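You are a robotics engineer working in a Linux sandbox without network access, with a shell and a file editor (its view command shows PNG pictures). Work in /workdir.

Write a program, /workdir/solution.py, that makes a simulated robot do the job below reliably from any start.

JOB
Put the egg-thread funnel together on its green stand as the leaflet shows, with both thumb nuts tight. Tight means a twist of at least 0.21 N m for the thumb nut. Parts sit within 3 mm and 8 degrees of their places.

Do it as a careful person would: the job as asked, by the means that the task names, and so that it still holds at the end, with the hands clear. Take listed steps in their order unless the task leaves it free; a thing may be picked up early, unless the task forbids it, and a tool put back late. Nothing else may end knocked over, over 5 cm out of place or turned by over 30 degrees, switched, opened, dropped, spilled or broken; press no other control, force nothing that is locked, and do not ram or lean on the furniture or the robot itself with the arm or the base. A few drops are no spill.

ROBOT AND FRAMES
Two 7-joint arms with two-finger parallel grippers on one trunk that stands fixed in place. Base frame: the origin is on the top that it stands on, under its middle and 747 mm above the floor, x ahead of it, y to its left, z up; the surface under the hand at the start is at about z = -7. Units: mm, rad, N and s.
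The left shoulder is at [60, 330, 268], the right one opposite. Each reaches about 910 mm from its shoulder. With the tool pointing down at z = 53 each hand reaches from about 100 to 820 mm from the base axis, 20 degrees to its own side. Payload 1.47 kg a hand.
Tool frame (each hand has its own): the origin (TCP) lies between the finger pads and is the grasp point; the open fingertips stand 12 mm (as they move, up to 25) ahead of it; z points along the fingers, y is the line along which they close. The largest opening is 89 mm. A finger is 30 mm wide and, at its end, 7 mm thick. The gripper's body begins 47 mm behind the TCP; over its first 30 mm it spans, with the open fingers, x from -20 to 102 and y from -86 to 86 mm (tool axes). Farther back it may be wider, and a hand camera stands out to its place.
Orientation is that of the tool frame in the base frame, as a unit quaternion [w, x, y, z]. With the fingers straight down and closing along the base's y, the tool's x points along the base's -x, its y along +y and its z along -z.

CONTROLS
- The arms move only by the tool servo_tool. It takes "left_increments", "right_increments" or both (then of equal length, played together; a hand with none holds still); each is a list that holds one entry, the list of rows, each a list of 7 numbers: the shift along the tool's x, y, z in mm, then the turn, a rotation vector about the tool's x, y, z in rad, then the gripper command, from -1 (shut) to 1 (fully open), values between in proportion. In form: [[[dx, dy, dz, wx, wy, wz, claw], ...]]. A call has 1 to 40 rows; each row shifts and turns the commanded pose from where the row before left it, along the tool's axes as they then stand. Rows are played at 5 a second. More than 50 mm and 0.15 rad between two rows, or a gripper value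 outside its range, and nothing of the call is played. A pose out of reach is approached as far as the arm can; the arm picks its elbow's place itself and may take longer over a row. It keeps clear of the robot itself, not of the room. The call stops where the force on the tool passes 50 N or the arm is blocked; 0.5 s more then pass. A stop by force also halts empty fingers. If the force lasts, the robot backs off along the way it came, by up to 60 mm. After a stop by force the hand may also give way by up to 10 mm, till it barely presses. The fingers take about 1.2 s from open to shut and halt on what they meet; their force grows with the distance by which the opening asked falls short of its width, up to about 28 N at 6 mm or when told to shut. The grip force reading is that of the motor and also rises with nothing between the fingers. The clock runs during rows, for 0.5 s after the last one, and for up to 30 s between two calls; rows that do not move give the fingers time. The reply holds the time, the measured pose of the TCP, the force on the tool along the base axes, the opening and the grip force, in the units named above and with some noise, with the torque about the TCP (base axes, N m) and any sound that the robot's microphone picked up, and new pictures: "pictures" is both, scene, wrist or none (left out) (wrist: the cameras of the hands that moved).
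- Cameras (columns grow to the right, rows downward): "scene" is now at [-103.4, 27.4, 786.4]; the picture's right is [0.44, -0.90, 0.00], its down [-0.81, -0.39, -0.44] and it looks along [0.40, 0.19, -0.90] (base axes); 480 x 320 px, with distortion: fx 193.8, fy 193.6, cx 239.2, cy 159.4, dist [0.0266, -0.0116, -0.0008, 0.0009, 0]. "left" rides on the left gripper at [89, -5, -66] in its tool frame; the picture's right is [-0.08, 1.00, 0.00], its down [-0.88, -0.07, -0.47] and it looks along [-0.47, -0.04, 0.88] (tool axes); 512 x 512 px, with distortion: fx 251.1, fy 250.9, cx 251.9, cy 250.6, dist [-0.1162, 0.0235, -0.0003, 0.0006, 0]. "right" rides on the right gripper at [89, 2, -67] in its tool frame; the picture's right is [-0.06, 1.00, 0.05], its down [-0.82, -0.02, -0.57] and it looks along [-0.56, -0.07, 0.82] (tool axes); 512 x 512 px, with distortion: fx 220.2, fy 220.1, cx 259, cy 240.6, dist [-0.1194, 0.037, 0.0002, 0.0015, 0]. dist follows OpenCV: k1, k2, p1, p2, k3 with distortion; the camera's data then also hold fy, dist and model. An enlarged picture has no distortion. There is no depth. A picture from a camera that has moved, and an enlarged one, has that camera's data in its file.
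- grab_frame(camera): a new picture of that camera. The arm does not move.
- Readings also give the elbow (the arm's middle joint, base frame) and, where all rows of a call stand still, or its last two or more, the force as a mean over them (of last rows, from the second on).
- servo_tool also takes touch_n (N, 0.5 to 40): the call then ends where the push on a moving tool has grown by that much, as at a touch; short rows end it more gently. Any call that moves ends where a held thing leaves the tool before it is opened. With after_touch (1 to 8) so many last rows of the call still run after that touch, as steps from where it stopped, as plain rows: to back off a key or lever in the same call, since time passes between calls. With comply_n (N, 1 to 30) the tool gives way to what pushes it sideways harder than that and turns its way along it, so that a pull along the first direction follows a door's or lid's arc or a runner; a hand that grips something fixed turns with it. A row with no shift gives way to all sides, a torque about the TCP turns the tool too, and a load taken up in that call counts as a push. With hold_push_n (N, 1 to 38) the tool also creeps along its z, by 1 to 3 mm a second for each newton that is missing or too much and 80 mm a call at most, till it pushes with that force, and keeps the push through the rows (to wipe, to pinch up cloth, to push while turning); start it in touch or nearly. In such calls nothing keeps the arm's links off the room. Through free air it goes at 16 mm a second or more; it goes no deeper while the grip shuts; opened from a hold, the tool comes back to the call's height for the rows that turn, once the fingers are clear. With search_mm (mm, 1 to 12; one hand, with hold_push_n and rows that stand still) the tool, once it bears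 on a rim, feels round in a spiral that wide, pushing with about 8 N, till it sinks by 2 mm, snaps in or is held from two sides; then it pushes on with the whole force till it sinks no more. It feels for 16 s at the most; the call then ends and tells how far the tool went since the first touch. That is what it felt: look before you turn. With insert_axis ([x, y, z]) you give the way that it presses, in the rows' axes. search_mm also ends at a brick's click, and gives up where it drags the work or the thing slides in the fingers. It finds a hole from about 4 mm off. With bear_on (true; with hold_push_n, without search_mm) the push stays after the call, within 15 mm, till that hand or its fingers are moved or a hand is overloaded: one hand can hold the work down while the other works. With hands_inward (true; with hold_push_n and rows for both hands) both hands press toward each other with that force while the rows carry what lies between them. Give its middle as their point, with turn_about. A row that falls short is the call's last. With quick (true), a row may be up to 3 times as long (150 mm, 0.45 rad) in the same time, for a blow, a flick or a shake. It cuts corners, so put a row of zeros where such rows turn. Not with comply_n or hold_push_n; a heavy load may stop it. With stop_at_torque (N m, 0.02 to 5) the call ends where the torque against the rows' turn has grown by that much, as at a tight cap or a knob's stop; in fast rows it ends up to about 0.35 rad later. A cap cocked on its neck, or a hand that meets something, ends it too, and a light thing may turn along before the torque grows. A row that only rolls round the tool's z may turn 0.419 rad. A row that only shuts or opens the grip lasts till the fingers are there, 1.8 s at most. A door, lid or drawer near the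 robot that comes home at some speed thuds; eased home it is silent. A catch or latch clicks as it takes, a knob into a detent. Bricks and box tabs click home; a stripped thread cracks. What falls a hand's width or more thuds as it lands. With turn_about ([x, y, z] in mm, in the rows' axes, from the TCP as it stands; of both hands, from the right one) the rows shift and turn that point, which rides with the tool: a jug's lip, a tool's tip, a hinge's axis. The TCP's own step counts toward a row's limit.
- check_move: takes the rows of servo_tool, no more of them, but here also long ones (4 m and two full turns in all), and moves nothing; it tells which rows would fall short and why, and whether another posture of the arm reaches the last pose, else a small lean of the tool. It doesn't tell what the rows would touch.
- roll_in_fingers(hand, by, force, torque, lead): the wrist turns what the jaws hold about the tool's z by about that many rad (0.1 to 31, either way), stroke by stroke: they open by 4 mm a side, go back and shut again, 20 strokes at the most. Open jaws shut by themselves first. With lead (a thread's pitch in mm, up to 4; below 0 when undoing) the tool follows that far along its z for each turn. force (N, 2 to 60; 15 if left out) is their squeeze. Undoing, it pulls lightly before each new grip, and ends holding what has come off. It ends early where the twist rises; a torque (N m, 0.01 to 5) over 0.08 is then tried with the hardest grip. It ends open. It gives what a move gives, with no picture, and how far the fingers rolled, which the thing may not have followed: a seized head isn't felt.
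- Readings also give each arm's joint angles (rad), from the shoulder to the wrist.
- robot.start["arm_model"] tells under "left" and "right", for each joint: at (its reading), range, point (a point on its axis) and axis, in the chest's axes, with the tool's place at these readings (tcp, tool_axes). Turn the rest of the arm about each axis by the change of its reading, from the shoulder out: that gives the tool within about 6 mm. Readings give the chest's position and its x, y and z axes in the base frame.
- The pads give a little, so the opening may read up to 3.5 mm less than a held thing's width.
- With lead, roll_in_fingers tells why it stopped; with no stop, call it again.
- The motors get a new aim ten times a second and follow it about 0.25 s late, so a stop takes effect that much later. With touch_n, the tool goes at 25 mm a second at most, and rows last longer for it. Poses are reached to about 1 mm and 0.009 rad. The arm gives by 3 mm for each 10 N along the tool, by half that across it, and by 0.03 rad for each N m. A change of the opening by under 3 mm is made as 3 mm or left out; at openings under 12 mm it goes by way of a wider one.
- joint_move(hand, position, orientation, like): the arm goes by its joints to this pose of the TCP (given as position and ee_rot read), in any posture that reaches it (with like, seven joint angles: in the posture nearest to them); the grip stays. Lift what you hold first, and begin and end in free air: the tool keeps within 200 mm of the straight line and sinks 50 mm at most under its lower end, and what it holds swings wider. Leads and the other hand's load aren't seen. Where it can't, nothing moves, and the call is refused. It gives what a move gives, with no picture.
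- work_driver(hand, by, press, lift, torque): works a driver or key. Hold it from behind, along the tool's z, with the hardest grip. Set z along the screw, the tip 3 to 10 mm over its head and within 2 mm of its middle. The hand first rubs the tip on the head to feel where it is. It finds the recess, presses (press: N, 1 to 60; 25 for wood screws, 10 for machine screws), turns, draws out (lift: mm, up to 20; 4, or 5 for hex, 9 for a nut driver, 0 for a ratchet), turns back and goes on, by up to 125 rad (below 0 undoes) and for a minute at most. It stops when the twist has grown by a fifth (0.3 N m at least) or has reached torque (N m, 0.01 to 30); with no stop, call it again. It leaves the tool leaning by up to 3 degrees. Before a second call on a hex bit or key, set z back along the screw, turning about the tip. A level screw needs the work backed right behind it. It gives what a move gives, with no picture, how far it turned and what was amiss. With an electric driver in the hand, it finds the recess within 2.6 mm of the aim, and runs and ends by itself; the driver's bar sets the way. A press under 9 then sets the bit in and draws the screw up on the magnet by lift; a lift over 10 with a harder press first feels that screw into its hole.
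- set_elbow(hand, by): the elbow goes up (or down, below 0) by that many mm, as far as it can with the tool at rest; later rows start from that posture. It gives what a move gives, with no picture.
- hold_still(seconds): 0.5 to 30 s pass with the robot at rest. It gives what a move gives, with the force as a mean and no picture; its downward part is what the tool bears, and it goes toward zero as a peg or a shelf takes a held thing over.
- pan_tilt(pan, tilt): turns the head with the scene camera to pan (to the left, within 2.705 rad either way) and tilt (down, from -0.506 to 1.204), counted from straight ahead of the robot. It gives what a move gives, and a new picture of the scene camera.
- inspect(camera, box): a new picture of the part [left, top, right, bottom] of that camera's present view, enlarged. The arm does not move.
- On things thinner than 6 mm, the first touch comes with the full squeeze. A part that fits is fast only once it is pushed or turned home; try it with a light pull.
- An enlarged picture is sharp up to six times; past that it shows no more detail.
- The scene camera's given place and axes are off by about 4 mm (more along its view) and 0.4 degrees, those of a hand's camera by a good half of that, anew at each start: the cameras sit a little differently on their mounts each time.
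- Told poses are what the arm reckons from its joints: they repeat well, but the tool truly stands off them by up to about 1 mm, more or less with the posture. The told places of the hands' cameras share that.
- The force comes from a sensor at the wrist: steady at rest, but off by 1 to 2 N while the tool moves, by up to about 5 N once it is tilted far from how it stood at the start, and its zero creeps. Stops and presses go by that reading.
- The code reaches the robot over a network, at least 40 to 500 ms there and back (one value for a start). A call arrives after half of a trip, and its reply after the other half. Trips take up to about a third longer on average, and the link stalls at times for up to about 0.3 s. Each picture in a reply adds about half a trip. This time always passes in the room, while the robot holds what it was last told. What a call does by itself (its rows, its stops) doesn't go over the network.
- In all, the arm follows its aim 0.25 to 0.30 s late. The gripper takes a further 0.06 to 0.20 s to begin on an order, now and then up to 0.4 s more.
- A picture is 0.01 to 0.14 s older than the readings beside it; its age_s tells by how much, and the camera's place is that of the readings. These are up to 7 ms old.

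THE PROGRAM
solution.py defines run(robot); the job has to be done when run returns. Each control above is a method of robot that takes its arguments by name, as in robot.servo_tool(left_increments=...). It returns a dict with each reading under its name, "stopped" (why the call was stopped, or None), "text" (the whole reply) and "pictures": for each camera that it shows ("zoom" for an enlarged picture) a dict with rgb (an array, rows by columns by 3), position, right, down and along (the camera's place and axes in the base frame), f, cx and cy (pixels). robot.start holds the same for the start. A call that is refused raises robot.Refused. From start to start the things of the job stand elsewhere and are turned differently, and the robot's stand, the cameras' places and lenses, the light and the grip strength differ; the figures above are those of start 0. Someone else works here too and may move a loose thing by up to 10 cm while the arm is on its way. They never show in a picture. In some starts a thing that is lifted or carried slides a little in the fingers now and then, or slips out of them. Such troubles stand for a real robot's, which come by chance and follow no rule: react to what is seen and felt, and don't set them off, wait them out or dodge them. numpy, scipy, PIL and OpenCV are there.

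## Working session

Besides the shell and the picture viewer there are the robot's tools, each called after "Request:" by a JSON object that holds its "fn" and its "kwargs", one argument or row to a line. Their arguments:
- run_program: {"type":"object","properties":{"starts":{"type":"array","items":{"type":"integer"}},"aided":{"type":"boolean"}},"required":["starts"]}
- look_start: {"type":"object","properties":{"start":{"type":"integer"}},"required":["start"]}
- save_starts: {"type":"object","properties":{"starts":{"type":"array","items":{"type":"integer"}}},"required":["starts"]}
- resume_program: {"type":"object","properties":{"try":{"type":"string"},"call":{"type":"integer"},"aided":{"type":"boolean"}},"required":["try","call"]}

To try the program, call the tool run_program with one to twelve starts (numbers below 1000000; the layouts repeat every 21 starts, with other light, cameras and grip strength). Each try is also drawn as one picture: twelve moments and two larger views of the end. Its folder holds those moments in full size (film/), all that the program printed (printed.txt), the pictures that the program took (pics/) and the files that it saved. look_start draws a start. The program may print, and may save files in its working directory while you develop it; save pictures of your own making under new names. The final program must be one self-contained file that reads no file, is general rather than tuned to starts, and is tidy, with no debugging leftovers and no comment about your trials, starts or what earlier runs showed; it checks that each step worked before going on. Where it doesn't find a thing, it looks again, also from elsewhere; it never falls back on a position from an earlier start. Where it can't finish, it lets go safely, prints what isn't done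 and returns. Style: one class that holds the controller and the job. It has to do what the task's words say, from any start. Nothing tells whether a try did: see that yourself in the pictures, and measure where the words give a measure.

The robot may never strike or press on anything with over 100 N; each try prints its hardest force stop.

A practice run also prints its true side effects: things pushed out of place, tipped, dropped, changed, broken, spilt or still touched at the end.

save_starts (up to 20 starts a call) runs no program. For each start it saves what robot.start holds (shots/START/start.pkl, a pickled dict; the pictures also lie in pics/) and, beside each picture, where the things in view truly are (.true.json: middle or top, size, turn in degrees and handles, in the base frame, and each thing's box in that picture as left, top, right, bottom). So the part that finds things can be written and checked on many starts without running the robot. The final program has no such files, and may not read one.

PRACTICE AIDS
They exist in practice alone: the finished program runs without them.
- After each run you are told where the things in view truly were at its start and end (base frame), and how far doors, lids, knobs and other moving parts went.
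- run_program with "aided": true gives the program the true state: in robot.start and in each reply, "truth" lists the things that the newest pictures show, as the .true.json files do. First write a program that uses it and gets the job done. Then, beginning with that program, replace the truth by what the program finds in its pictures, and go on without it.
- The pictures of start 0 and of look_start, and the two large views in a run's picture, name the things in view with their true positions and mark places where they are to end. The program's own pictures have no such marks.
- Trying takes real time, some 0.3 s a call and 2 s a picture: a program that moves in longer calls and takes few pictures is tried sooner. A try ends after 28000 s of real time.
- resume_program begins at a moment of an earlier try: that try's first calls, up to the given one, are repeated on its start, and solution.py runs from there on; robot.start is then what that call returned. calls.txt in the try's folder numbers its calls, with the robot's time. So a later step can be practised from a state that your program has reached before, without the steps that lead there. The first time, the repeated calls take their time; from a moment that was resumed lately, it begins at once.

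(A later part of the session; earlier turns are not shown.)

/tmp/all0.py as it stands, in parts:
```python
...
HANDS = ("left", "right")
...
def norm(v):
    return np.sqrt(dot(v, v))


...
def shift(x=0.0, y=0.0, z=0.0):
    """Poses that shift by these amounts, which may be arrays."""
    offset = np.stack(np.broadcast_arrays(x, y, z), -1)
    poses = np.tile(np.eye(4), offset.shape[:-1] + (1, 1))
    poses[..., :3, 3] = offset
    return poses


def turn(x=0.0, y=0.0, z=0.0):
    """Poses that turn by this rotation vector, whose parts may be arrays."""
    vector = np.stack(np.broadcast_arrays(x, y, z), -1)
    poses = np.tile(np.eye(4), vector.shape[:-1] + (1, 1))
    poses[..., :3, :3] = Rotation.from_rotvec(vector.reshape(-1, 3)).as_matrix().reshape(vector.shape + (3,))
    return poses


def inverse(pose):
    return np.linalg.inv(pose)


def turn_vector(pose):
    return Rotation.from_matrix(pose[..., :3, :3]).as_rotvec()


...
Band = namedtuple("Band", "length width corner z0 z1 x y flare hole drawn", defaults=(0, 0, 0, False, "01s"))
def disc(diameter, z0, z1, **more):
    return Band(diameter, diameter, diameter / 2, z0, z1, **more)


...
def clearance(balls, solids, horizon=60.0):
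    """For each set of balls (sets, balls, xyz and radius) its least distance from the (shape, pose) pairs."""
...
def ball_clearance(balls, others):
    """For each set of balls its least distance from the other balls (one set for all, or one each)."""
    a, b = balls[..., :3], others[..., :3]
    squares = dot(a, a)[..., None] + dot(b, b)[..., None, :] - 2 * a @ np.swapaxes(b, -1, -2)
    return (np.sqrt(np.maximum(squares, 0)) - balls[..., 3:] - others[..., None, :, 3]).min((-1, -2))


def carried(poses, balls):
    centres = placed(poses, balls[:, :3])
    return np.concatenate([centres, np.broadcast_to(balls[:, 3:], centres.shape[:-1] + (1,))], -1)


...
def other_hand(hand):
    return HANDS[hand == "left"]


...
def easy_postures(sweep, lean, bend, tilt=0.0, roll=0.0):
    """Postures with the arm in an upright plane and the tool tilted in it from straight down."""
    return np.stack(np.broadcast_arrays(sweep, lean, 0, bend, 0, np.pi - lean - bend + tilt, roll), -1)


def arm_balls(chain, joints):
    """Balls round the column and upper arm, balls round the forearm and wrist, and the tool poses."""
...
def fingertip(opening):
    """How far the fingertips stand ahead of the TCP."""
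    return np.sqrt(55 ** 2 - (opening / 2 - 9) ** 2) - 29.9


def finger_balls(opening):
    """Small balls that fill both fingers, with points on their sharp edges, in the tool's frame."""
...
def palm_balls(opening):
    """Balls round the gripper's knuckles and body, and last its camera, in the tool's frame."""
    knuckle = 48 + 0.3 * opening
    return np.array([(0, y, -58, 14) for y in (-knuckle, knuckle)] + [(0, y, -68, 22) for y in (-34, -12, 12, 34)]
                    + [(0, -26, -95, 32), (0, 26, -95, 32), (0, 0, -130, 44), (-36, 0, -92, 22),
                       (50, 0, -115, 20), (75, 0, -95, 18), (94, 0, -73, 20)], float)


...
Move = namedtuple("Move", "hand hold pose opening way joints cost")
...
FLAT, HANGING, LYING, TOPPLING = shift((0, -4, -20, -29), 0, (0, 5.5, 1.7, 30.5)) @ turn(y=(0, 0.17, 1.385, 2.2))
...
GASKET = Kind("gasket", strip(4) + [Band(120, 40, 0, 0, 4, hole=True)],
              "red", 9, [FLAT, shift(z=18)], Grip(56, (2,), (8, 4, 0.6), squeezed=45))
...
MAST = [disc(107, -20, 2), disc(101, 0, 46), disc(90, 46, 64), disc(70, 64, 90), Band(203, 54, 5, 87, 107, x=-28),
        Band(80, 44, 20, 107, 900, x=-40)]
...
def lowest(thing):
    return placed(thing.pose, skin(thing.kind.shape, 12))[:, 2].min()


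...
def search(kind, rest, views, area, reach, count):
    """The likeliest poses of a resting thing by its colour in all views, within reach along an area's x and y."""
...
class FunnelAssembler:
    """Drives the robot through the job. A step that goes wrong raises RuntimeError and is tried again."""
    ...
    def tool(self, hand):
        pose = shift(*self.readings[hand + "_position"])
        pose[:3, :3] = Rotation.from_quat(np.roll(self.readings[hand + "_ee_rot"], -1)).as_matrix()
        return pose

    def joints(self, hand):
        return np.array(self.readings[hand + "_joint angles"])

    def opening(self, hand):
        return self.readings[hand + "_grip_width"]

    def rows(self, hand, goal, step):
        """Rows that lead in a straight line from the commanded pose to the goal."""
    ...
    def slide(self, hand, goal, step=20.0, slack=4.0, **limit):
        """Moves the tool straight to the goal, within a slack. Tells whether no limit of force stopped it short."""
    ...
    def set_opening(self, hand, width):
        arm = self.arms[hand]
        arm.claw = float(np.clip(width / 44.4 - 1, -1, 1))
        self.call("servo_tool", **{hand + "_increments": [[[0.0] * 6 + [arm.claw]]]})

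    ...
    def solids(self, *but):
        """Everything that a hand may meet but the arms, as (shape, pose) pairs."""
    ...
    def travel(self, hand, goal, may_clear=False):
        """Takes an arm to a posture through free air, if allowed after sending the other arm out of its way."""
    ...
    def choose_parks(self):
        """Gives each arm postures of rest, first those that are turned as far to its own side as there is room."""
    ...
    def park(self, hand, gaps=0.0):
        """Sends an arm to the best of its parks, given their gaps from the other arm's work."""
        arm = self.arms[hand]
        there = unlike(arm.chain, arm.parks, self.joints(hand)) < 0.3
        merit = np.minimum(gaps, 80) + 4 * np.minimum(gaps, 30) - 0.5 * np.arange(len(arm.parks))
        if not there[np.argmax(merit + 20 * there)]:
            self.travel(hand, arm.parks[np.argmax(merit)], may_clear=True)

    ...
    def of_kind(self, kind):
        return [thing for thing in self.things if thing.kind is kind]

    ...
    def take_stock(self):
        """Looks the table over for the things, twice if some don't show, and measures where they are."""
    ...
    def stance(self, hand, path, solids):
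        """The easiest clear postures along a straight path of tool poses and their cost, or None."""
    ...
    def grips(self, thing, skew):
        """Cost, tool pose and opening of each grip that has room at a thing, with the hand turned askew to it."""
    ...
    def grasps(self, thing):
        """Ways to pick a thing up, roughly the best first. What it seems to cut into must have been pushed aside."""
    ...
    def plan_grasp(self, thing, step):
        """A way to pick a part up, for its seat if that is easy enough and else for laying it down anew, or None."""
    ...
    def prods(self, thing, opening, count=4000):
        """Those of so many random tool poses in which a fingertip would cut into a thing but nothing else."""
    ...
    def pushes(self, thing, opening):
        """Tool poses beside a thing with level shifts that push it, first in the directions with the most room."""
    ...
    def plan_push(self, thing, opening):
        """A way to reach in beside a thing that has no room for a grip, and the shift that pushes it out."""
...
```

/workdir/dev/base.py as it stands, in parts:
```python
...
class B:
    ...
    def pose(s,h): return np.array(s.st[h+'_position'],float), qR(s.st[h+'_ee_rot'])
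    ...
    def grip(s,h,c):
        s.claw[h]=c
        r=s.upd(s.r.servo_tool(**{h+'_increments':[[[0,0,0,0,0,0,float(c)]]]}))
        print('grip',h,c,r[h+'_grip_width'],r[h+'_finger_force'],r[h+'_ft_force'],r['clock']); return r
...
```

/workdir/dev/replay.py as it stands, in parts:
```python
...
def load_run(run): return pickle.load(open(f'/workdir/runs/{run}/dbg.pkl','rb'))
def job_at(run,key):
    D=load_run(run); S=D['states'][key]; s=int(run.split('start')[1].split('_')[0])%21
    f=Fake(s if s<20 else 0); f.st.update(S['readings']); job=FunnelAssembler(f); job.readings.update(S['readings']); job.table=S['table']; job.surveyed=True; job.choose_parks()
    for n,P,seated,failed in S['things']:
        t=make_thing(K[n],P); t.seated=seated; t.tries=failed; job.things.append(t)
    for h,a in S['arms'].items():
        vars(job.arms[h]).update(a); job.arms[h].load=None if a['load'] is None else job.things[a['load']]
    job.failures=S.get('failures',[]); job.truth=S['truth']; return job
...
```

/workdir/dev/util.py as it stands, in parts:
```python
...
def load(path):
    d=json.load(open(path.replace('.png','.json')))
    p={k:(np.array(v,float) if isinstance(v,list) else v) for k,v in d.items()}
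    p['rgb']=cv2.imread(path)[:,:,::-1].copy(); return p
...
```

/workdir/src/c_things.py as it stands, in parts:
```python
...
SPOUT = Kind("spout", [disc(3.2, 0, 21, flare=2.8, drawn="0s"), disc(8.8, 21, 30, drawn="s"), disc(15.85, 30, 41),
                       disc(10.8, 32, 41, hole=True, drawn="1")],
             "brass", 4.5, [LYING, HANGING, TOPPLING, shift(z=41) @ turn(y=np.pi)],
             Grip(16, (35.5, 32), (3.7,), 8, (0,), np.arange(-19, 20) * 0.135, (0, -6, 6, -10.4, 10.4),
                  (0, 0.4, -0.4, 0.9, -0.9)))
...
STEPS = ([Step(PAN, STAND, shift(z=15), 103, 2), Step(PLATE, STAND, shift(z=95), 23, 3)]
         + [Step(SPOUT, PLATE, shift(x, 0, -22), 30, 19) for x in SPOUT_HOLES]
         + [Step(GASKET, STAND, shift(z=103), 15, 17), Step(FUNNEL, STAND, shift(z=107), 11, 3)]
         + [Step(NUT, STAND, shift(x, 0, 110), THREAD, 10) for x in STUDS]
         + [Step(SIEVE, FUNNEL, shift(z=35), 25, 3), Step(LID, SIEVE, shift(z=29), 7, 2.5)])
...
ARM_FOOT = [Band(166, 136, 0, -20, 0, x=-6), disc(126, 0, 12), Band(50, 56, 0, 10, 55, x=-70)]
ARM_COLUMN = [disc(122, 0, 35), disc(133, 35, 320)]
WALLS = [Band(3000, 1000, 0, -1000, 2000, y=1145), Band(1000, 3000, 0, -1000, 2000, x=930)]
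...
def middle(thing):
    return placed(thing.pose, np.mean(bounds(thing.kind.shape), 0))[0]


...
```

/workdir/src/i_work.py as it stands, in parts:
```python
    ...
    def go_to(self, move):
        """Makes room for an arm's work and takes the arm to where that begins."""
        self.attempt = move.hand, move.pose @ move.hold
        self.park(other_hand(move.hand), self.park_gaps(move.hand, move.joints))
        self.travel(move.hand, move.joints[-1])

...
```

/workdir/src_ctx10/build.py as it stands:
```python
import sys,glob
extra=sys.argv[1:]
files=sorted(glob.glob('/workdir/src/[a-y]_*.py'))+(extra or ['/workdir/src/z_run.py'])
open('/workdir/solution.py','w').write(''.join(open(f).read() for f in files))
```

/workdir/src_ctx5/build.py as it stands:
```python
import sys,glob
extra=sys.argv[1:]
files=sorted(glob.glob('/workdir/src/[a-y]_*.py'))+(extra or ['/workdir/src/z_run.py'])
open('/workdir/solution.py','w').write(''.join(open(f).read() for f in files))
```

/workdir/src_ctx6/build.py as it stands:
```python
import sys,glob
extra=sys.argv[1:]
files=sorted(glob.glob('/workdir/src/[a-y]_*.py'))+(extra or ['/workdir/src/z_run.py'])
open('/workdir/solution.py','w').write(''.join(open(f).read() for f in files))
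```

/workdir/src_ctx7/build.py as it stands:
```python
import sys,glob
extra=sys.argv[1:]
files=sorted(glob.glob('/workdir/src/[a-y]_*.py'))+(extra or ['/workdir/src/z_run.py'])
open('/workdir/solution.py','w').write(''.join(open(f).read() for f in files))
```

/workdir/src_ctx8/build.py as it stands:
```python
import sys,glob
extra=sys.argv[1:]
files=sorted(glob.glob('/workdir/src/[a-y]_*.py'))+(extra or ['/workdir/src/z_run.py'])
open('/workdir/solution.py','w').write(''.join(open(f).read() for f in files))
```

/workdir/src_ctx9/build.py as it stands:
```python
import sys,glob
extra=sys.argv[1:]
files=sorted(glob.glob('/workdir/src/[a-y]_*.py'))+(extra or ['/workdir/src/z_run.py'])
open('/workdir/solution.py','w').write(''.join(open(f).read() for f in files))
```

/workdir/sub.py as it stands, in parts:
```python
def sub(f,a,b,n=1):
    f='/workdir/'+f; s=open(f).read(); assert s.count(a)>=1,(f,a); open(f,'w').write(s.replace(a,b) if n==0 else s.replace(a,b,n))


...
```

View /tmp/m.png

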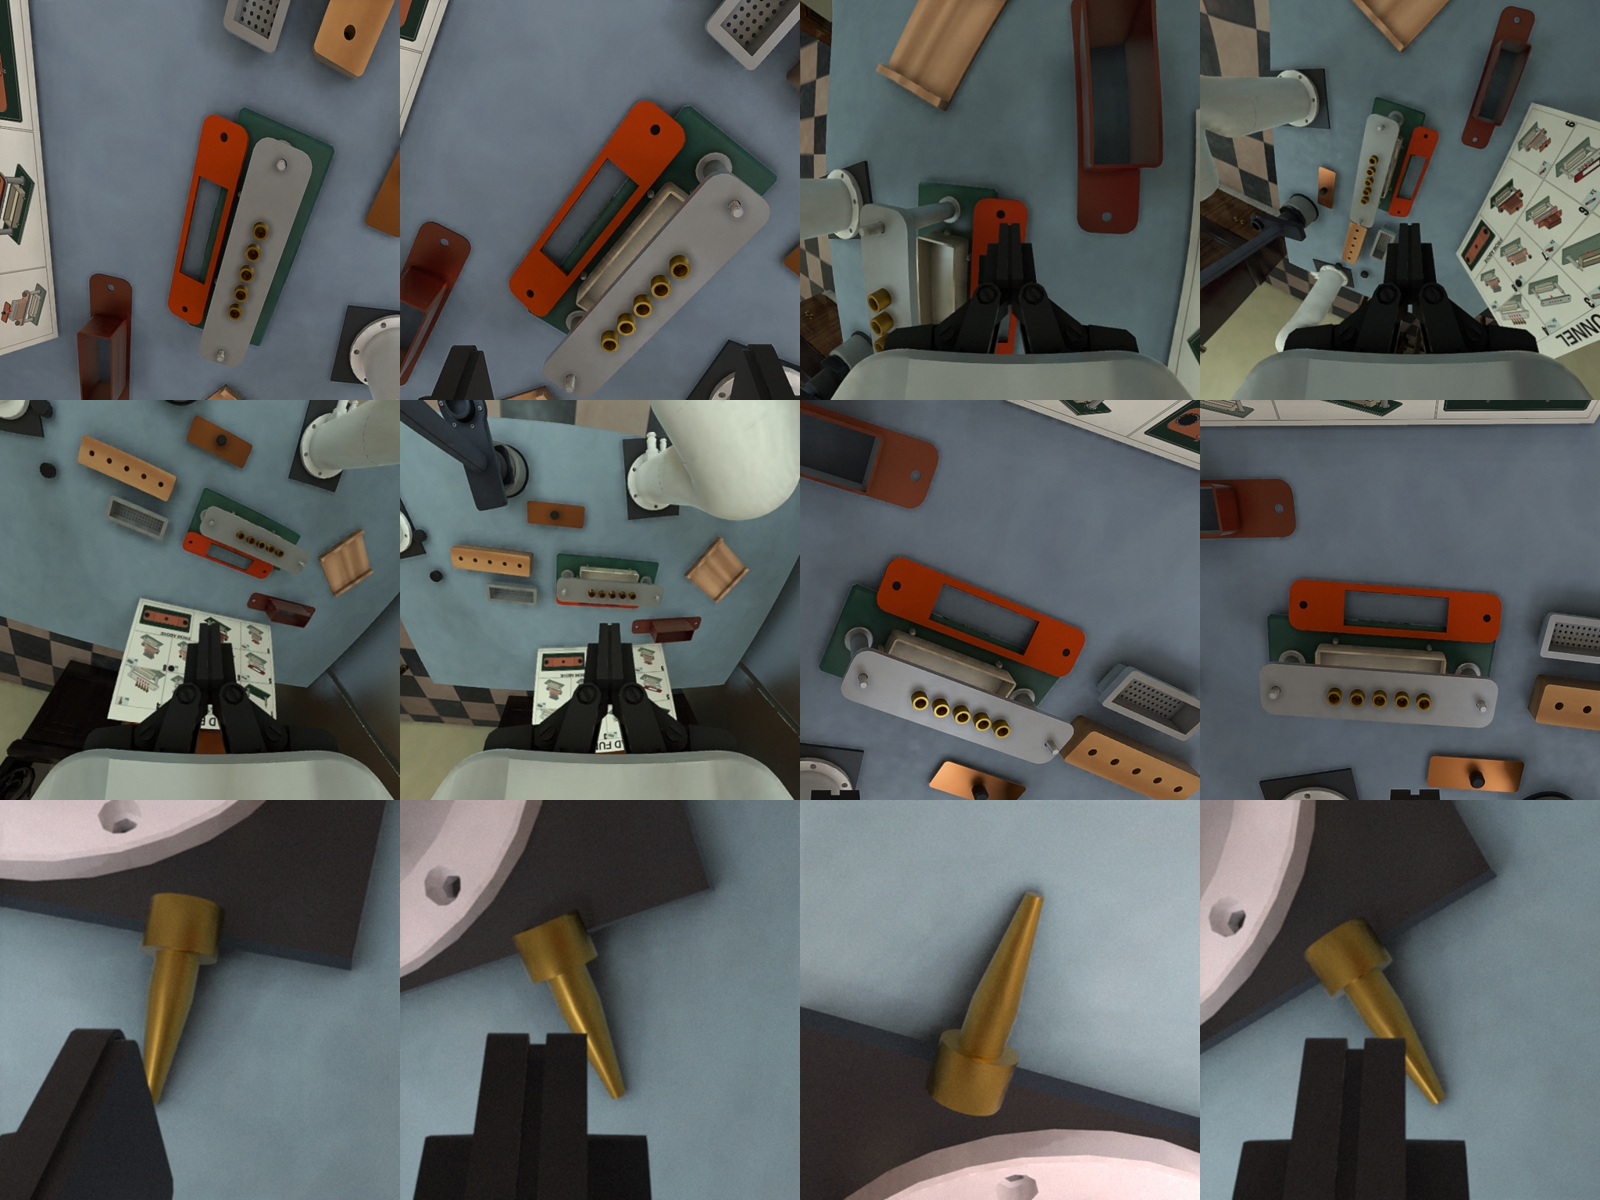

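```bash
cd /workdir && export OMP_NUM_THREADS=1 OPENBLAS_NUM_THREADS=1; cat > dev/t15.py <<'E'
exec(open('/workdir/dev/replay.py').read())
import re
for r in sorted(glob.glob('runs/0[3-5]*/dbg.pkl')):
    run=r[5:-8]; L=open(r[:-7]+'log.txt').read()
    ev=re.findall(r"(\d+)   SHORT (\w+) hand.*\(row \d+: (.*?); short by ([\d.]+)",L)
    if not ev: continue
    D=load_run(run)
    for n,h,why,by in ev:
        key=(int(n),'error')
        if key not in D['states']: continue
        job=job_at(run,key); T=job.tool(h); w=job.opening(h)
        F=carried(T,finger_balls(w)); P=carried(T,palm_balls(w)); inner,outer,_=arm_balls(job.arms[h].chain,job.joints(h))
        out=[]
        for name,B,loc in(('fing',F,finger_balls(w)),('palm',P,palm_balls(w)),('outer',outer[0],None)):
            best=None
            for hh,a in job.arms.items():
                d=norm(B[:,:2]-a.chain.shoulder[:2])-B[:,3]+1000*(B[:,2]>330); i=d.argmin()
                if best is None or d[i]<best[0]: best=(d[i],i,hh,np.degrees(np.arctan2(*(B[i,:2]-a.chain.shoulder[:2])[::-1])))
            d,i,hh,ang=best; out.append('%s r%.0f z%.0f %s a%.0f #%d'%(name,d,B[i,2],hh[0],ang,i))
        allb=np.vstack([F,P,outer[0]])
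        print(run,n,h,why[-14:],by,'w%.0f'%w,T[:3,3].round(),' | '.join(out),'mast %.0f'%clearance(allb[None],[(MAST,shift())])[0],'self %.0f'%ball_clearance(allb[None,:-10],inner[0,8:])[0],'q1 %.1f %.1f'%(job.joints('left')[0],job.joints('right')[0]),flush=True)
E
timeout 500 python dev/t15.py
```

```text
033_start10 548 right e robot's body 4.0 w0 [ 176. -326.   24.] fing r95 z60 r a-12 #173 | palm r85 z75 r a-27 #0 | outer r131 z271 r a-23 #5 mast 60 self 138 q1 0.4 1.3
033_start10 581 right e robot's body 4.0 w0 [ 177. -330.   23.] fing r96 z59 r a-14 #173 | palm r84 z132 r a23 #12 | outer r130 z159 r a-22 #9 mast 60 self 93 q1 0.4 -0.0
034_start13 353 right e robot's body 13.0 w46 [ 167. -292.  103.] fing r82 z92 r a6 #56 | palm r113 z199 r a16 #9 | outer r159 z231 r a11 #9 mast 60 self 73 q1 -1.5 0.0
034_start14 379 left e robot's body 13.0 w46 [164. 413. 179.] fing r77 z220 l a41 #173 | palm r61 z241 l a37 #0 | outer r203 z323 l a140 #0 mast 60 self 53 q1 0.4 -1.5
034_start14 461 left e robot's body 3.0 w46 [166. 410. 160.] fing r76 z200 l a31 #173 | palm r63 z219 l a22 #0 | outer r95 z316 l a36 #9 mast 46 self 17 q1 -0.9 -1.5
035_start14 615 left e robot's body 15.0 w44 [170. 409. 146.] fing r113 z168 l a50 #168 | palm r77 z236 l a30 #9 | outer r90 z300 l a36 #9 mast 60 self 45 q1 -0.3 -1.5
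041_start10 653 left  the other arm 10.0 w20 [ 213. -224.  238.] fing r160 z275 r a24 #173 | palm r89 z311 r a56 #12 | outer r1144 z486 r a35 #7 mast 60 self 359 q1 1.2 -1.5
044_start216 123 right e robot's body 3.0 w72 [221. 321.  37.] fing r90 z81 l a-5 #172 | palm r78 z96 l a-1 #0 | outer r94 z284 l a-35 #4 mast 60 self 375 q1 0.2 1.2
044_start216 133 right e robot's body 3.0 w72 [222. 319.  36.] fing r91 z80 l a-6 #86 | palm r79 z94 l a-2 #1 | outer r115 z282 l a-35 #4 mast 60 self 338 q1 0.2 0.9
044_start216 144 right e robot's body 3.0 w72 [220. 317.  39.] fing r90 z82 l a-7 #173 | palm r78 z94 l a-14 #0 | outer r126 z186 l a-21 #9 mast 60 self 396 q1 0.2 1.2
044_start219 93 left e robot's body 3.0 w70 [ 227. -336.   33.] fing r95 z72 r a1 #85 | palm r82 z88 r a-1 #1 | outer r123 z223 r a19 #8 mast 60 self 395 q1 1.1 -2.3
050_start315 197 left e robot's body 4.0 w32 [ 175. -300.   38.] fing r82 z75 r a32 #86 | palm r78 z92 r a45 #1 | outer r114 z183 r a33 #9 mast 60 self 393 q1 0.5 0.2
050_start322 510 right e robot's body 3.0 w25 [71. 46. 45.] fing r252 z73 l a-79 #172 | palm r170 z154 l a-88 #8 | outer r107 z252 l a-89 #7 mast 5 self 234 q1 -2.1 0.8
059_start349 446 right e robot's body 14.0 w46 [ 158. -291.  104.] fing r80 z93 r a7 #55 | palm r106 z200 r a20 #9 | outer r153 z231 r a19 #9 mast 60 self 76 q1 -1.5 0.3
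059_start349 466 right e robot's body 18.0 w46 [ 165. -294.  104.] fing r75 z104 r a8 #155 | palm r101 z223 r a17 #12 | outer r196 z188 r a5 #9 mast 60 self 8 q1 -1.5 -1.8
059_start349 474 right e robot's body 18.0 w46 [ 182. -307.   83.] fing r84 z77 r a8 #155 | palm r94 z201 r a15 #12 | outer r181 z191 r a-8 #9 mast 60 self 65 q1 -1.5 0.2
059_start353 260 left e robot's body 4.0 w0 [121. 250.  50.] fing r78 z41 l a-42 #155 | palm r84 z162 l a-30 #12 | outer r138 z288 l a-84 #4 mast 60 self 101 q1 1.2 -1.7
059_start353 355 right e robot's body 3.0 w0 [140. 261.  45.] fing r82 z39 l a-31 #155 | palm r106 z111 l a-57 #0 | outer r177 z151 l a-48 #9 mast 60 self 394 q1 -1.5 1.2
059_start353 363 right e robot's body 7.0 w70 [154. 260.  55.] fing r77 z36 l a-49 #56 | palm r79 z152 l a-38 #9 | outer r102 z203 l a-54 #9 mast 34 self 396 q1 -1.9 1.5
059_start353 379 left e robot's body 3.0 w0 [116. 246.  46.] fing r78 z44 l a-45 #155 | palm r99 z162 l a-47 #12 | outer r170 z143 l a-77 #9 mast 55 self 51 q1 -0.3 -1.5
059_start353 394 right e robot's body 4.0 w70 [ 99. 245.  46.] fing r69 z92 l a-82 #81 | palm r71 z130 l a-86 #1 | outer r101 z182 l a-37 #9 mast 56 self 369 q1 -2.1 1.4
059_start353 409 left e robot's body 4.0 w0 [128. 251.  41.] fing r78 z41 l a-41 #155 | palm r118 z95 l a-71 #0 | outer r185 z322 l a-62 #3 mast 60 self 134 q1 1.1 -1.5
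059_start353 417 left e robot's body 4.0 w70 [146. 269.  51.] fing r76 z32 l a-57 #155 | palm r104 z150 l a-67 #12 | outer r197 z111 l a-55 #9 mast 60 self 102 q1 1.1 -1.5
059_start353 427 left e robot's body 4.0 w0 [131. 255.  49.] fing r80 z41 l a-37 #155 | palm r96 z114 l a-67 #0 | outer r157 z286 l a-69 #4 mast 60 self 121 q1 1.1 -1.5
059_start353 437 left e robot's body 4.0 w70 [ 98. 232.  40.] fing r78 z41 l a-48 #67 | palm r96 z158 l a-64 #12 | outer r194 z121 l a-59 #9 mast 60 self 56 q1 0.1 -1.5
059_start353 450 right e robot's body 4.0 w0 [131. 254.  43.] fing r81 z40 l a-36 #155 | palm r106 z100 l a-71 #0 | outer r177 z142 l a-62 #9 mast 60 self 387 q1 -1.5 1.2
059_start353 465 left e robot's body 4.0 w70 [ 99. 240.  40.] fing r80 z38 l a-42 #67 | palm r97 z156 l a-56 #12 | outer r194 z113 l a-61 #9 mast 60 self 116 q1 1.7 -1.5
059_start353 470 left e robot's body 5.0 w0 [111. 247.  54.] fing r77 z49 l a-44 #155 | palm r83 z172 l a-47 #12 | outer r151 z162 l a-84 #9 mast 46 self 99 q1 1.7 -1.5
059_start353 477 left e robot's body 3.0 w70 [156. 250.  41.] fing r78 z40 l a-46 #155 | palm r104 z160 l a-43 #12 | outer r174 z316 l a-82 #3 mast 56 self 128 q1 2.6 -1.5
059_start353 484 left e robot's body 4.0 w0 [126. 256.  47.] fing r79 z36 l a-39 #153 | palm r88 z115 l a-67 #0 | outer r155 z282 l a-73 #4 mast 60 self 117 q1 1.1 -1.5
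059_start353 492 left e robot's body 4.0 w70 [148. 267.  46.] fing r76 z32 l a-57 #155 | palm r112 z146 l a-65 #12 | outer r203 z95 l a-56 #9 mast 60 self 113 q1 1.1 -1.5
059_start353 498 left e robot's body 3.0 w0 [132. 260.  34.] fing r77 z17 l a-45 #68 | palm r79 z109 l a-43 #1 | outer r118 z278 l a-77 #4 mast 60 self 116 q1 1.1 -1.5
059_start353 512 right e robot's body 7.0 w70 [146. 239.  52.] fing r78 z46 l a-49 #155 | palm r89 z170 l a-48 #12 | outer r168 z153 l a-77 #9 mast 44 self 385 q1 -1.5 1.4
059_start353 528 left e robot's body 4.0 w0 [123. 247.  40.] fing r78 z42 l a-44 #155 | palm r118 z153 l a-46 #12 | outer r193 z115 l a-69 #9 mast 53 self 133 q1 1.4 -1.5
059_start353 539 left e robot's body 4.0 w70 [156. 253.  42.] fing r78 z40 l a-49 #155 | palm r106 z159 l a-50 #12 | outer r196 z118 l a-64 #9 mast 60 self 95 q1 0.7 -1.5
059_start353 547 left e robot's body 6.0 w0 [120. 250.  57.] fing r78 z48 l a-42 #155 | palm r90 z117 l a-78 #0 | outer r142 z297 l a-72 #6 mast 60 self 103 q1 1.0 -1.5
059_start353 559 right e robot's body 19.0 w70 [155. 260.  84.] fing r78 z125 l a-68 #85 | palm r77 z181 l a-30 #9 | outer r91 z237 l a-46 #9 mast 46 self 393 q1 -2.3 1.4
059_start353 575 left e robot's body 4.0 w0 [121. 256.  34.] fing r79 z16 l a-45 #147 | palm r81 z88 l a-83 #0 | outer r150 z140 l a-78 #9 mast 60 self 133 q1 1.7 -1.5
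```

```bash
cd /workdir && cat > dev/x_probe.py <<'E'


def run(robot):
    import re,pickle
    job=FunnelAssembler(robot); out=[]
    def probe(hand,A,B):
        T=job.tool(hand); rows=[]
        for G in (shift(z=300-A[2,3])@A,A,B):
            c=inverse(T)@G; rows.append([*c[:3,3].tolist(),*turn_vector(c).tolist(),-1]); T=G
        try: return robot.check_move(**{hand+'_increments':[rows]})['text']
        except robot.Refused as e: return 'REFUSED '+str(e)
    for hand in HANDS:
        job.slide(hand, shift(z=max(345 - job.tool(hand)[2, 3], 0)) @ job.tool(hand), 40); job.set_opening(hand,0)
    job.choose_parks()
    for hand in HANDS:
        o=other_hand(hand); job.park(o); s=1 if hand=='left' else -1
        job.travel(hand,easy_postures(0.8,-0.5,2.0,0,0.0))
        c=job.arms[o].chain.shoulder
        for ang in range(-30,106,15):
            for z in (10,22,34,46,60,80,100,120,140,160,190):
                P=shift(c[0],c[1],z)@turn(z=np.radians(s*ang))
                R=turn(y=-np.pi/2)@shift(z=-fingertip(0))
                t=probe(hand,P@shift(130)@R,P@shift(50)@R); out.append((o,s*ang,z,t))
    pickle.dump(out,open('probe.pkl','wb')); print(out[60][3]); print(out[5][3])
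E
python src/build.py dev/x_probe.py
```

```text
(no output)
```

Request:
{"fn": "run_program", "kwargs": {
  "starts": [353],
  "aided": true
}}

```text
start 353: the program ran to its end; ended at 76 s after 232 calls; force stops 0; side effects: none; picture: runs/060_start353/film.png
truly, at the start (base frame, mm): drip pan middle [364.0, -8.0, 7.0], turned -80.0 degrees; spout plate middle [77.0, 551.0, 16.0], turned 73.0 degrees; copper funnel middle [319.0, 536.0, 24.0], turned -115.0 degrees; brass spout middle [219.0, -177.0, 0.0], turned -91.0 degrees; brass spout middle [411.0, -124.0, 0.0], turned 100.0 degrees; brass spout middle [139.0, -4.0, 0.0], turned -33.0 degrees; brass spout middle [94.0, 249.0, 0.0], turned 128.0 degrees; brass spout middle [101.0, 163.0, 0.0], turned 151.0 degrees; yolk sieve middle [461.0, 133.0, 12.0], turned -50.0 degrees; funnel lid middle [421.0, 314.0, 10.0], turned -94.0 degrees; thumb nut middle [115.0, 92.0, 4.0], turned 73.0 degrees; thumb nut middle [522.0, -83.0, 4.0], turned 150.0 degrees; leaflet middle [625.0, 284.0, 127.0], turned -82.0 degrees; spout rack middle [256.0, -18.0, 12.0], turned -81.0 degrees; funnel stand middle [280.0, 258.0, 53.0], turned -92.0 degrees
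truly, at the end (base frame, mm): drip pan middle [364.0, -8.0, 7.0], turned -80.0 degrees; gasket middle [149.0, 521.0, 14.0], turned 69.0 degrees; copper funnel middle [319.0, 536.0, 24.0], turned -115.0 degrees; brass spout middle [219.0, -177.0, 0.0], turned -91.0 degrees; brass spout middle [411.0, -124.0, 0.0], turned 100.0 degrees; brass spout middle [139.0, -4.0, 0.0], turned -33.0 degrees; brass spout middle [94.0, 249.0, 0.0], turned 128.0 degrees; brass spout middle [101.0, 163.0, 0.0], turned 151.0 degrees; yolk sieve middle [461.0, 133.0, 12.0], turned -50.0 degrees; funnel lid middle [421.0, 314.0, 10.0], turned -94.0 degrees; thumb nut middle [115.0, 92.0, 4.0], turned 73.0 degrees; thumb nut middle [522.0, -83.0, 4.0], turned 150.0 degrees; spout rack middle [256.0, -18.0, 12.0], turned -81.0 degrees; funnel stand middle [280.0, 258.0, 53.0], turned -92.0 degrees
left hand would fall short: row 1, 2, 3 (row 1: the arm would meet the other arm; short by 49.0 mm and 0.297 rad; no clear posture reaches the last pose from here)
left hand would fall short: row 1, 2, 3 (row 1: the arm is stretched; short by 158.0 mm and 0.873 rad; no clear posture reaches the last pose from here)
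```

```bash
cd /workdir && cat > dev/x_probe.py <<'E'


def run(robot):
    import re,pickle
    job=FunnelAssembler(robot); out=[]
    def probe(hand,*goals):
        T=job.arms[hand].aim; rows=[]
        for G in goals:
            c=inverse(T)@G; rows.append([*c[:3,3].tolist(),*turn_vector(c).tolist(),-1]); T=G
        try: return robot.check_move(**{hand+'_increments':[rows]})['text']
        except robot.Refused as e: return 'REFUSED '+str(e)
    job.take_stock()
    c=job.arms['right'].chain.shoulder
    for hand,angs in (('left',range(-15,106,15)),('right',range(-150,151,20))):
        job.set_opening(hand,0)
        for ang in angs:
            for roll in (0,np.pi):
                R=turn(y=-np.pi/2-0.6)@turn(z=roll)@shift(-15*np.cos(roll),0,-fingertip(0))
                P=lambda r,z: shift(c[0],c[1],z)@turn(z=np.radians(ang))@shift(r)@R
                found=job.stance(hand,np.array([P(115,40),P(115,70),P(115,100)]),job.solids())
                if not found: continue
                try: job.go_to(Move(hand,P(115,100),FLAT,None,None,*found))
                except (RuntimeError,robot.Refused) as e: continue
                for z in (5,15,25,32,40,50,60,80,100,120,140,160,190):
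                    out.append((hand,ang,z,job.joints('right')[0],probe(hand,P(115,z),P(55,z))))
                break
    pickle.dump(out,open('probe.pkl','wb')); print(out[60]); print(out[5])
E
python src/build.py dev/x_probe.py
```

```text
(no output)
```

Request:
{"fn": "run_program", "kwargs": {
  "starts": [353],
  "aided": true
}}

```text
start 353: the program ran to its end; ended at 343 s after 379 calls; force stops 0; side effects: none; picture: runs/061_start353/film.png
truly, at the start (base frame, mm): drip pan middle [364.0, -8.0, 7.0], turned -80.0 degrees; spout plate middle [77.0, 551.0, 16.0], turned 73.0 degrees; copper funnel middle [319.0, 536.0, 24.0], turned -115.0 degrees; brass spout middle [219.0, -177.0, 0.0], turned -91.0 degrees; brass spout middle [411.0, -124.0, 0.0], turned 100.0 degrees; brass spout middle [139.0, -4.0, 0.0], turned -33.0 degrees; brass spout middle [94.0, 249.0, 0.0], turned 128.0 degrees; brass spout middle [101.0, 163.0, 0.0], turned 151.0 degrees; yolk sieve middle [461.0, 133.0, 12.0], turned -50.0 degrees; funnel lid middle [421.0, 314.0, 10.0], turned -94.0 degrees; thumb nut middle [115.0, 92.0, 4.0], turned 73.0 degrees; thumb nut middle [522.0, -83.0, 4.0], turned 150.0 degrees; leaflet middle [625.0, 284.0, 127.0], turned -82.0 degrees; spout rack middle [256.0, -18.0, 12.0], turned -81.0 degrees; funnel stand middle [280.0, 258.0, 53.0], turned -92.0 degrees
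truly, at the end (base frame, mm): drip pan middle [364.0, -8.0, 7.0], turned -80.0 degrees; spout plate middle [77.0, 551.0, 16.0], turned 73.0 degrees; gasket middle [149.0, 521.0, 14.0], turned 69.0 degrees; copper funnel middle [319.0, 536.0, 24.0], turned -115.0 degrees; brass spout middle [219.0, -177.0, 0.0], turned -91.0 degrees; brass spout middle [411.0, -124.0, 0.0], turned 100.0 degrees; brass spout middle [139.0, -4.0, 0.0], turned -33.0 degrees; brass spout middle [94.0, 249.0, 0.0], turned 128.0 degrees; brass spout middle [101.0, 163.0, 0.0], turned 151.0 degrees; yolk sieve middle [461.0, 133.0, 12.0], turned -50.0 degrees; funnel lid middle [421.0, 314.0, 10.0], turned -94.0 degrees; thumb nut middle [115.0, 92.0, 4.0], turned 73.0 degrees; thumb nut middle [522.0, -83.0, 4.0], turned 150.0 degrees; spout rack middle [256.0, -18.0, 12.0], turned -81.0 degrees; plate rest middle [110.0, 533.0, 3.0], turned -111.0 degrees
('left', 75, 100, np.float64(-2.314), "left hand would fall short: row 2 (row 2: the arm would meet the robot's body; short by 9.0 mm and 0.0 rad; no clear posture reaches the last pose from here)")
('left', 15, 50, np.float64(-0.002), "left hand would fall short: row 2 (row 2: the arm would meet the robot's body; short by 29.0 mm and 0.0 rad; no clear posture reaches the last pose from here)")
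```

```bash
cd /workdir && python - <<'E'
import pickle,re,itertools
out=pickle.load(open('runs/061_start353/probe.pkl','rb'))
print(' '*17,' '.join('%5d'%z for z in (5,15,25,32,40,50,60,80,100,120,140,160,190)))
for (h,a),g in itertools.groupby(out,lambda o:o[:2]):
    row=[]
    for _,_,z,q,t in g:
        m=re.search(r"\(row (\d): (.*?); short by ([\d.]+)",t)
        row.append('  <55' if not m else '%5.0f'%(55+float(m[3])) if m[1]=='2' and 'body' in m[2] else '%3.0f%s'%(55+float(m[3]),m[2].split()[-1][:2]) if m[1]=='2' else '    -')
    print('%5s %5d %5.1f'%(h,a,q),' '.join(row))
E
```

```text
                      5    15    25    32    40    50    60    80   100   120   140   160   190
 left    15  -0.0   <55   <55    71    82    84    84    84    84    75    71    71    71  69ar
 left    30  -0.0   <55   <55    71    81    82    82    82    82    75    70    70    70  69ar
 left    45  -2.3   <55   <55    67    79    80    80    80    80    72    67    67  84ar     -
 left    60  -2.3   <55   <55    64    74    76    76    76    76    69    65    65  85ar 115ar
 left    75  -2.3   <55   <55    60    70    71    71    71    71    64    64    64  79ar  97ar
right  -150  -1.1   <55    64    79    89    90    90    90    90    85    71    71    71    65
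right  -130  -0.8   <55   <55    71    81    82    82    82    82    76    68    68    68    65
right  -110  -0.4   <55   <55    61    71    72    72    72    73    66    63    63    63    65
right   -90  -0.1   <55   <55   <55    66    67    67    67    68    66    66    66    66    65
right   -70   0.3   <55   <55    62    72    74    74    74    74    70    70    70    70    65
right   -50   0.6   <55   <55    67    79    80    79    80    79    74    74    74    74    65
right   -30   1.0   <55   <55    72    82    84    84    84    84    76    75    75    75    65
right   -10   1.3   <55    60    75    85    86    86    86    86    79    75    75    75    65
right    10   1.7   <55    60    75    85    86    86    86    86    79    74    74    74    65
right    30   2.0   <55   <55    72    82    84    84    84    84    76    71    71    71    65
right    50   2.3   <55   <55    67    77    79    79    79    79    71    68    68    68    64
right    70  -0.2   <55   <55    61    72    74    74    74    75    95   104   110   105    75
right   130  -2.5   <55    60    74    85    86    86    86    86    80    73    73    73    64
right   150  -2.2   <55    66    81    91    92    92    92    92    88    75    74    74    64
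```

```bash
cd /workdir && export OMP_NUM_THREADS=1 OPENBLAS_NUM_THREADS=1; python - <<'E'
from sub import sub
sub('src/c_things.py','ARM_COLUMN = [disc(122, 0, 35), disc(133, 35, 320)]','ARM_COLUMN = [disc(122, 0, 35), Band(182, 133, 66.5, 34, 96, x=-4.5), Band(150, 133, 62, 96, 175), disc(133, 175, 320)]')
E
cat > dev/t16.py <<'E'
exec(open('/workdir/dev/replay.py').read())
run='059_start353'; D=load_run(run)
print([k for k in D['states'] if k[1] in('pick','push')][:12])
for key in [k for k in D['states'] if k[1] in('pick','push') and 240<k[0]<360]:
    job=job_at(run,key); sp=[t for t in job.of_kind(SPOUT) if not t.seated][0]; job.failures=[]
    print(key,middle(sp),sp.pose[:3,2],[len(job.grips(sp,s)) for s in SPOUT.grip.skews])
    t=time.time(); gs=list(islice(job.grasps(sp),8)); print('  grasps',[(g.hand,round(g.cost,1),g.opening) for g in gs],time.time()-t)
    g=job.plan_grasp(sp,STEPS[6]); print('  plan',g and (g.hand,g.cost,g.opening,(sp.pose@g.hold)[:3,2]))
E
python dev/t16.py; grep -v do_step runs/059_start353/log.txt | awk '$1>=245 && $1<=272' | cut -c1-170
```

```text
[(85, 'pick'), (117, 'pick'), (144, 'pick'), (169, 'pick'), (196, 'pick'), (223, 'pick'), (253, 'push'), (261, 'pick'), (345, 'push'), (356, 'push'), (364, 'push'), (380, 'push')]
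(253, 'push') [ 94.93 249.26  -0.09] [0.68 0.71 0.18] [0, 0, 0, 0, 0]
  grasps [] 3.3671834468841553
  plan None
(261, 'pick') [ 95.08 247.97  -0.22] [0.73 0.65 0.18] [0, 0, 0, 3, 0]
  grasps [('left', np.float64(16.1), 60), ('right', np.float64(19.0), 60), ('left', np.float64(16.9), 60), ('right', np.float64(19.8), 60)] 3.319946050643921
  plan ('left', np.float64(16.118483530913604), 60, array([-0.05,  0.86, -0.5 ]))
(345, 'push') [106.08 247.19  -0.09] [-0.05  0.98  0.18] [0, 0, 0, 0, 0]
  grasps [] 3.3751308917999268
  plan None
(356, 'push') [108.41 247.26  -0.17] [-0.07  0.98  0.18] [0, 0, 0, 0, 0]
  grasps [] 3.359802484512329
  plan None
246   fit sight_host spout plate sup 0.61 moved [-0.7  0.9 -0.5] [-0.  0.  0.] err [1.2 0.1 0.1] tilt 0.0/0
247   fit sight_load spout sup 0.74 moved [ 0.5  0.4 -0.3] [ 1.2 -1.4 -0. ] err [ 0.6 -0.1  0.8] tilt 1.8/1
249   lower left -0.1 True [-0.1, -1.1, -1.2] [-0.02, 0.11, -0.12]
249 let_go w 15.2 f 25.7 z 127.0 t 462
252   fit sight_host spout plate sup 0.54 moved [-0.1  0.2  0. ] [0. 0. 0.] err [1.1 0.4 0.1] tilt 0.0/0
253   fit check_seat spout sup 0.66 moved [-0.2 -0.2  0.1] [ 0.2 -0.2 -0. ] err [ 0.5  0.2 -0.2] tilt 0.3/0
253 push spout [ 94.9 249.3  -0.1] left [-0.1  0.6 -0.8] w0 by [-29.3 -63.6   0. ] t 467
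258   fit sight spout sup 0.61 moved [ 0.2 -1.3 -0.1] [-0.   0.  -4.8] err [ 1.1 -1.  -0.2] tilt 79.4/79
260   SHORT left hand out of reach, approached as far as the arm can: row 2 (row 2: the arm would meet the robot's body; short by 4.0 mm and 0.0 rad)
260   ERROR the left hand fell short
261 pick spout [ 95.1 248.   -0.2] left p60 c16.9 w60 t 500
265   fit sight spout sup 0.68 moved [-0.  0.  0.] [ 0.  -0.  -0.2] err [ 1.1 -1.  -0.2] tilt 79.4/79
267   fit sight spout sup 0.69 moved [-0.2 -0.4  0. ] [ 0.  -0.   0.2] err [ 0.9 -1.4 -0.2] tilt 79.4/79
271   ERROR the spout isn't in the fingers
272 find_again spout t 532
```

```bash
cd /workdir && export OMP_NUM_THREADS=1 OPENBLAS_NUM_THREADS=1; cat > dev/t17.py <<'E'
exec(open('/workdir/dev/replay.py').read())
run='059_start339'; D=load_run(run)
job=job_at(run,(731,'error')); g=job.of_kind(GASKET)[0]; print(g.pose,g.tries,lowest(g),job.table[2,3]); g.tries=3
print([len(job.grips(g,0))])
for op in (0,70):
    t=time.time(); print('prods',len(job.prods(g,op)))
    P=list(islice(job.pushes(g,op),200)); print(len(P),time.time()-t)
    for tool,push in P[::10]: print('  ',tool[:3,3],tool[:3,2],push[:3,3])
    try: m,p=job.plan_push(g,op); print(m.hand,m.cost,p[:3,3])
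    except RuntimeError as e: print(e)
run='059_start353'; D=load_run(run)
for key in [(253,'push'),(345,'push')]:
    job=job_at(run,key); sp=[t for t in job.of_kind(SPOUT) if not t.seated][0]; job.failures=[]; sp.tries=2
    for op in (0,70,0,70):
        try: m,p=job.plan_push(sp,op); T=sp.pose@m.hold; print(key,op,m.hand,m.cost,T[:3,3],T[:3,2],p[:3,3])
        except RuntimeError as e: print(e)
E
python dev/t17.py
```

```text
[[ -0.23   0.97   0.01 344.57]
 [ -0.97  -0.23  -0.   167.84]
 [  0.    -0.01   1.    13.21]
 [  0.     0.     0.     1.  ]] 33 13.002244400549248 -4.793326832439077
[0]
prods 0
0 1.419316053390503
no grip for the gasket
prods 0
0 1.3439991474151611
no grip for the gasket
(253, 'push') 0 right 4.059412278243258 [ 90.01 249.95  26.11] [-0.59  0.48 -0.65] [ 38.42 -58.52   0.  ]
(253, 'push') 70 left 2.5314829681131132 [160.41 263.78  31.81] [ 0.02  0.84 -0.55] [-52.73 -46.04   0.  ]
(253, 'push') 0 left 4.820459952091813 [ 84.73 241.14  21.27] [-0.38  0.35 -0.86] [ 37.18 -59.31   0.  ]
(253, 'push') 70 left 1.1224314698069642 [ 95.45 247.85  34.32] [-0.47  0.76 -0.46] [-54.05 -44.48   0.  ]
(345, 'push') 0 left 3.5307744788763844 [128.86 247.65  22.42] [ 0.11  0.53 -0.84] [-43.78 -54.62   0.  ]
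(345, 'push') 70 right 7.188685729314068 [156.24 255.79  22.65] [ 0.04  0.68 -0.73] [-35.92 -60.08   0.  ]
(345, 'push') 0 left 5.778434426681071 [125.27 237.78  21.99] [ 0.21  0.46 -0.86] [-44.92 -53.69   0.  ]
(345, 'push') 70 left 0.6068550019509035 [ 93.76 242.46  34.76] [-0.41  0.73 -0.56] [-37.66 -59.01   0.  ]
```

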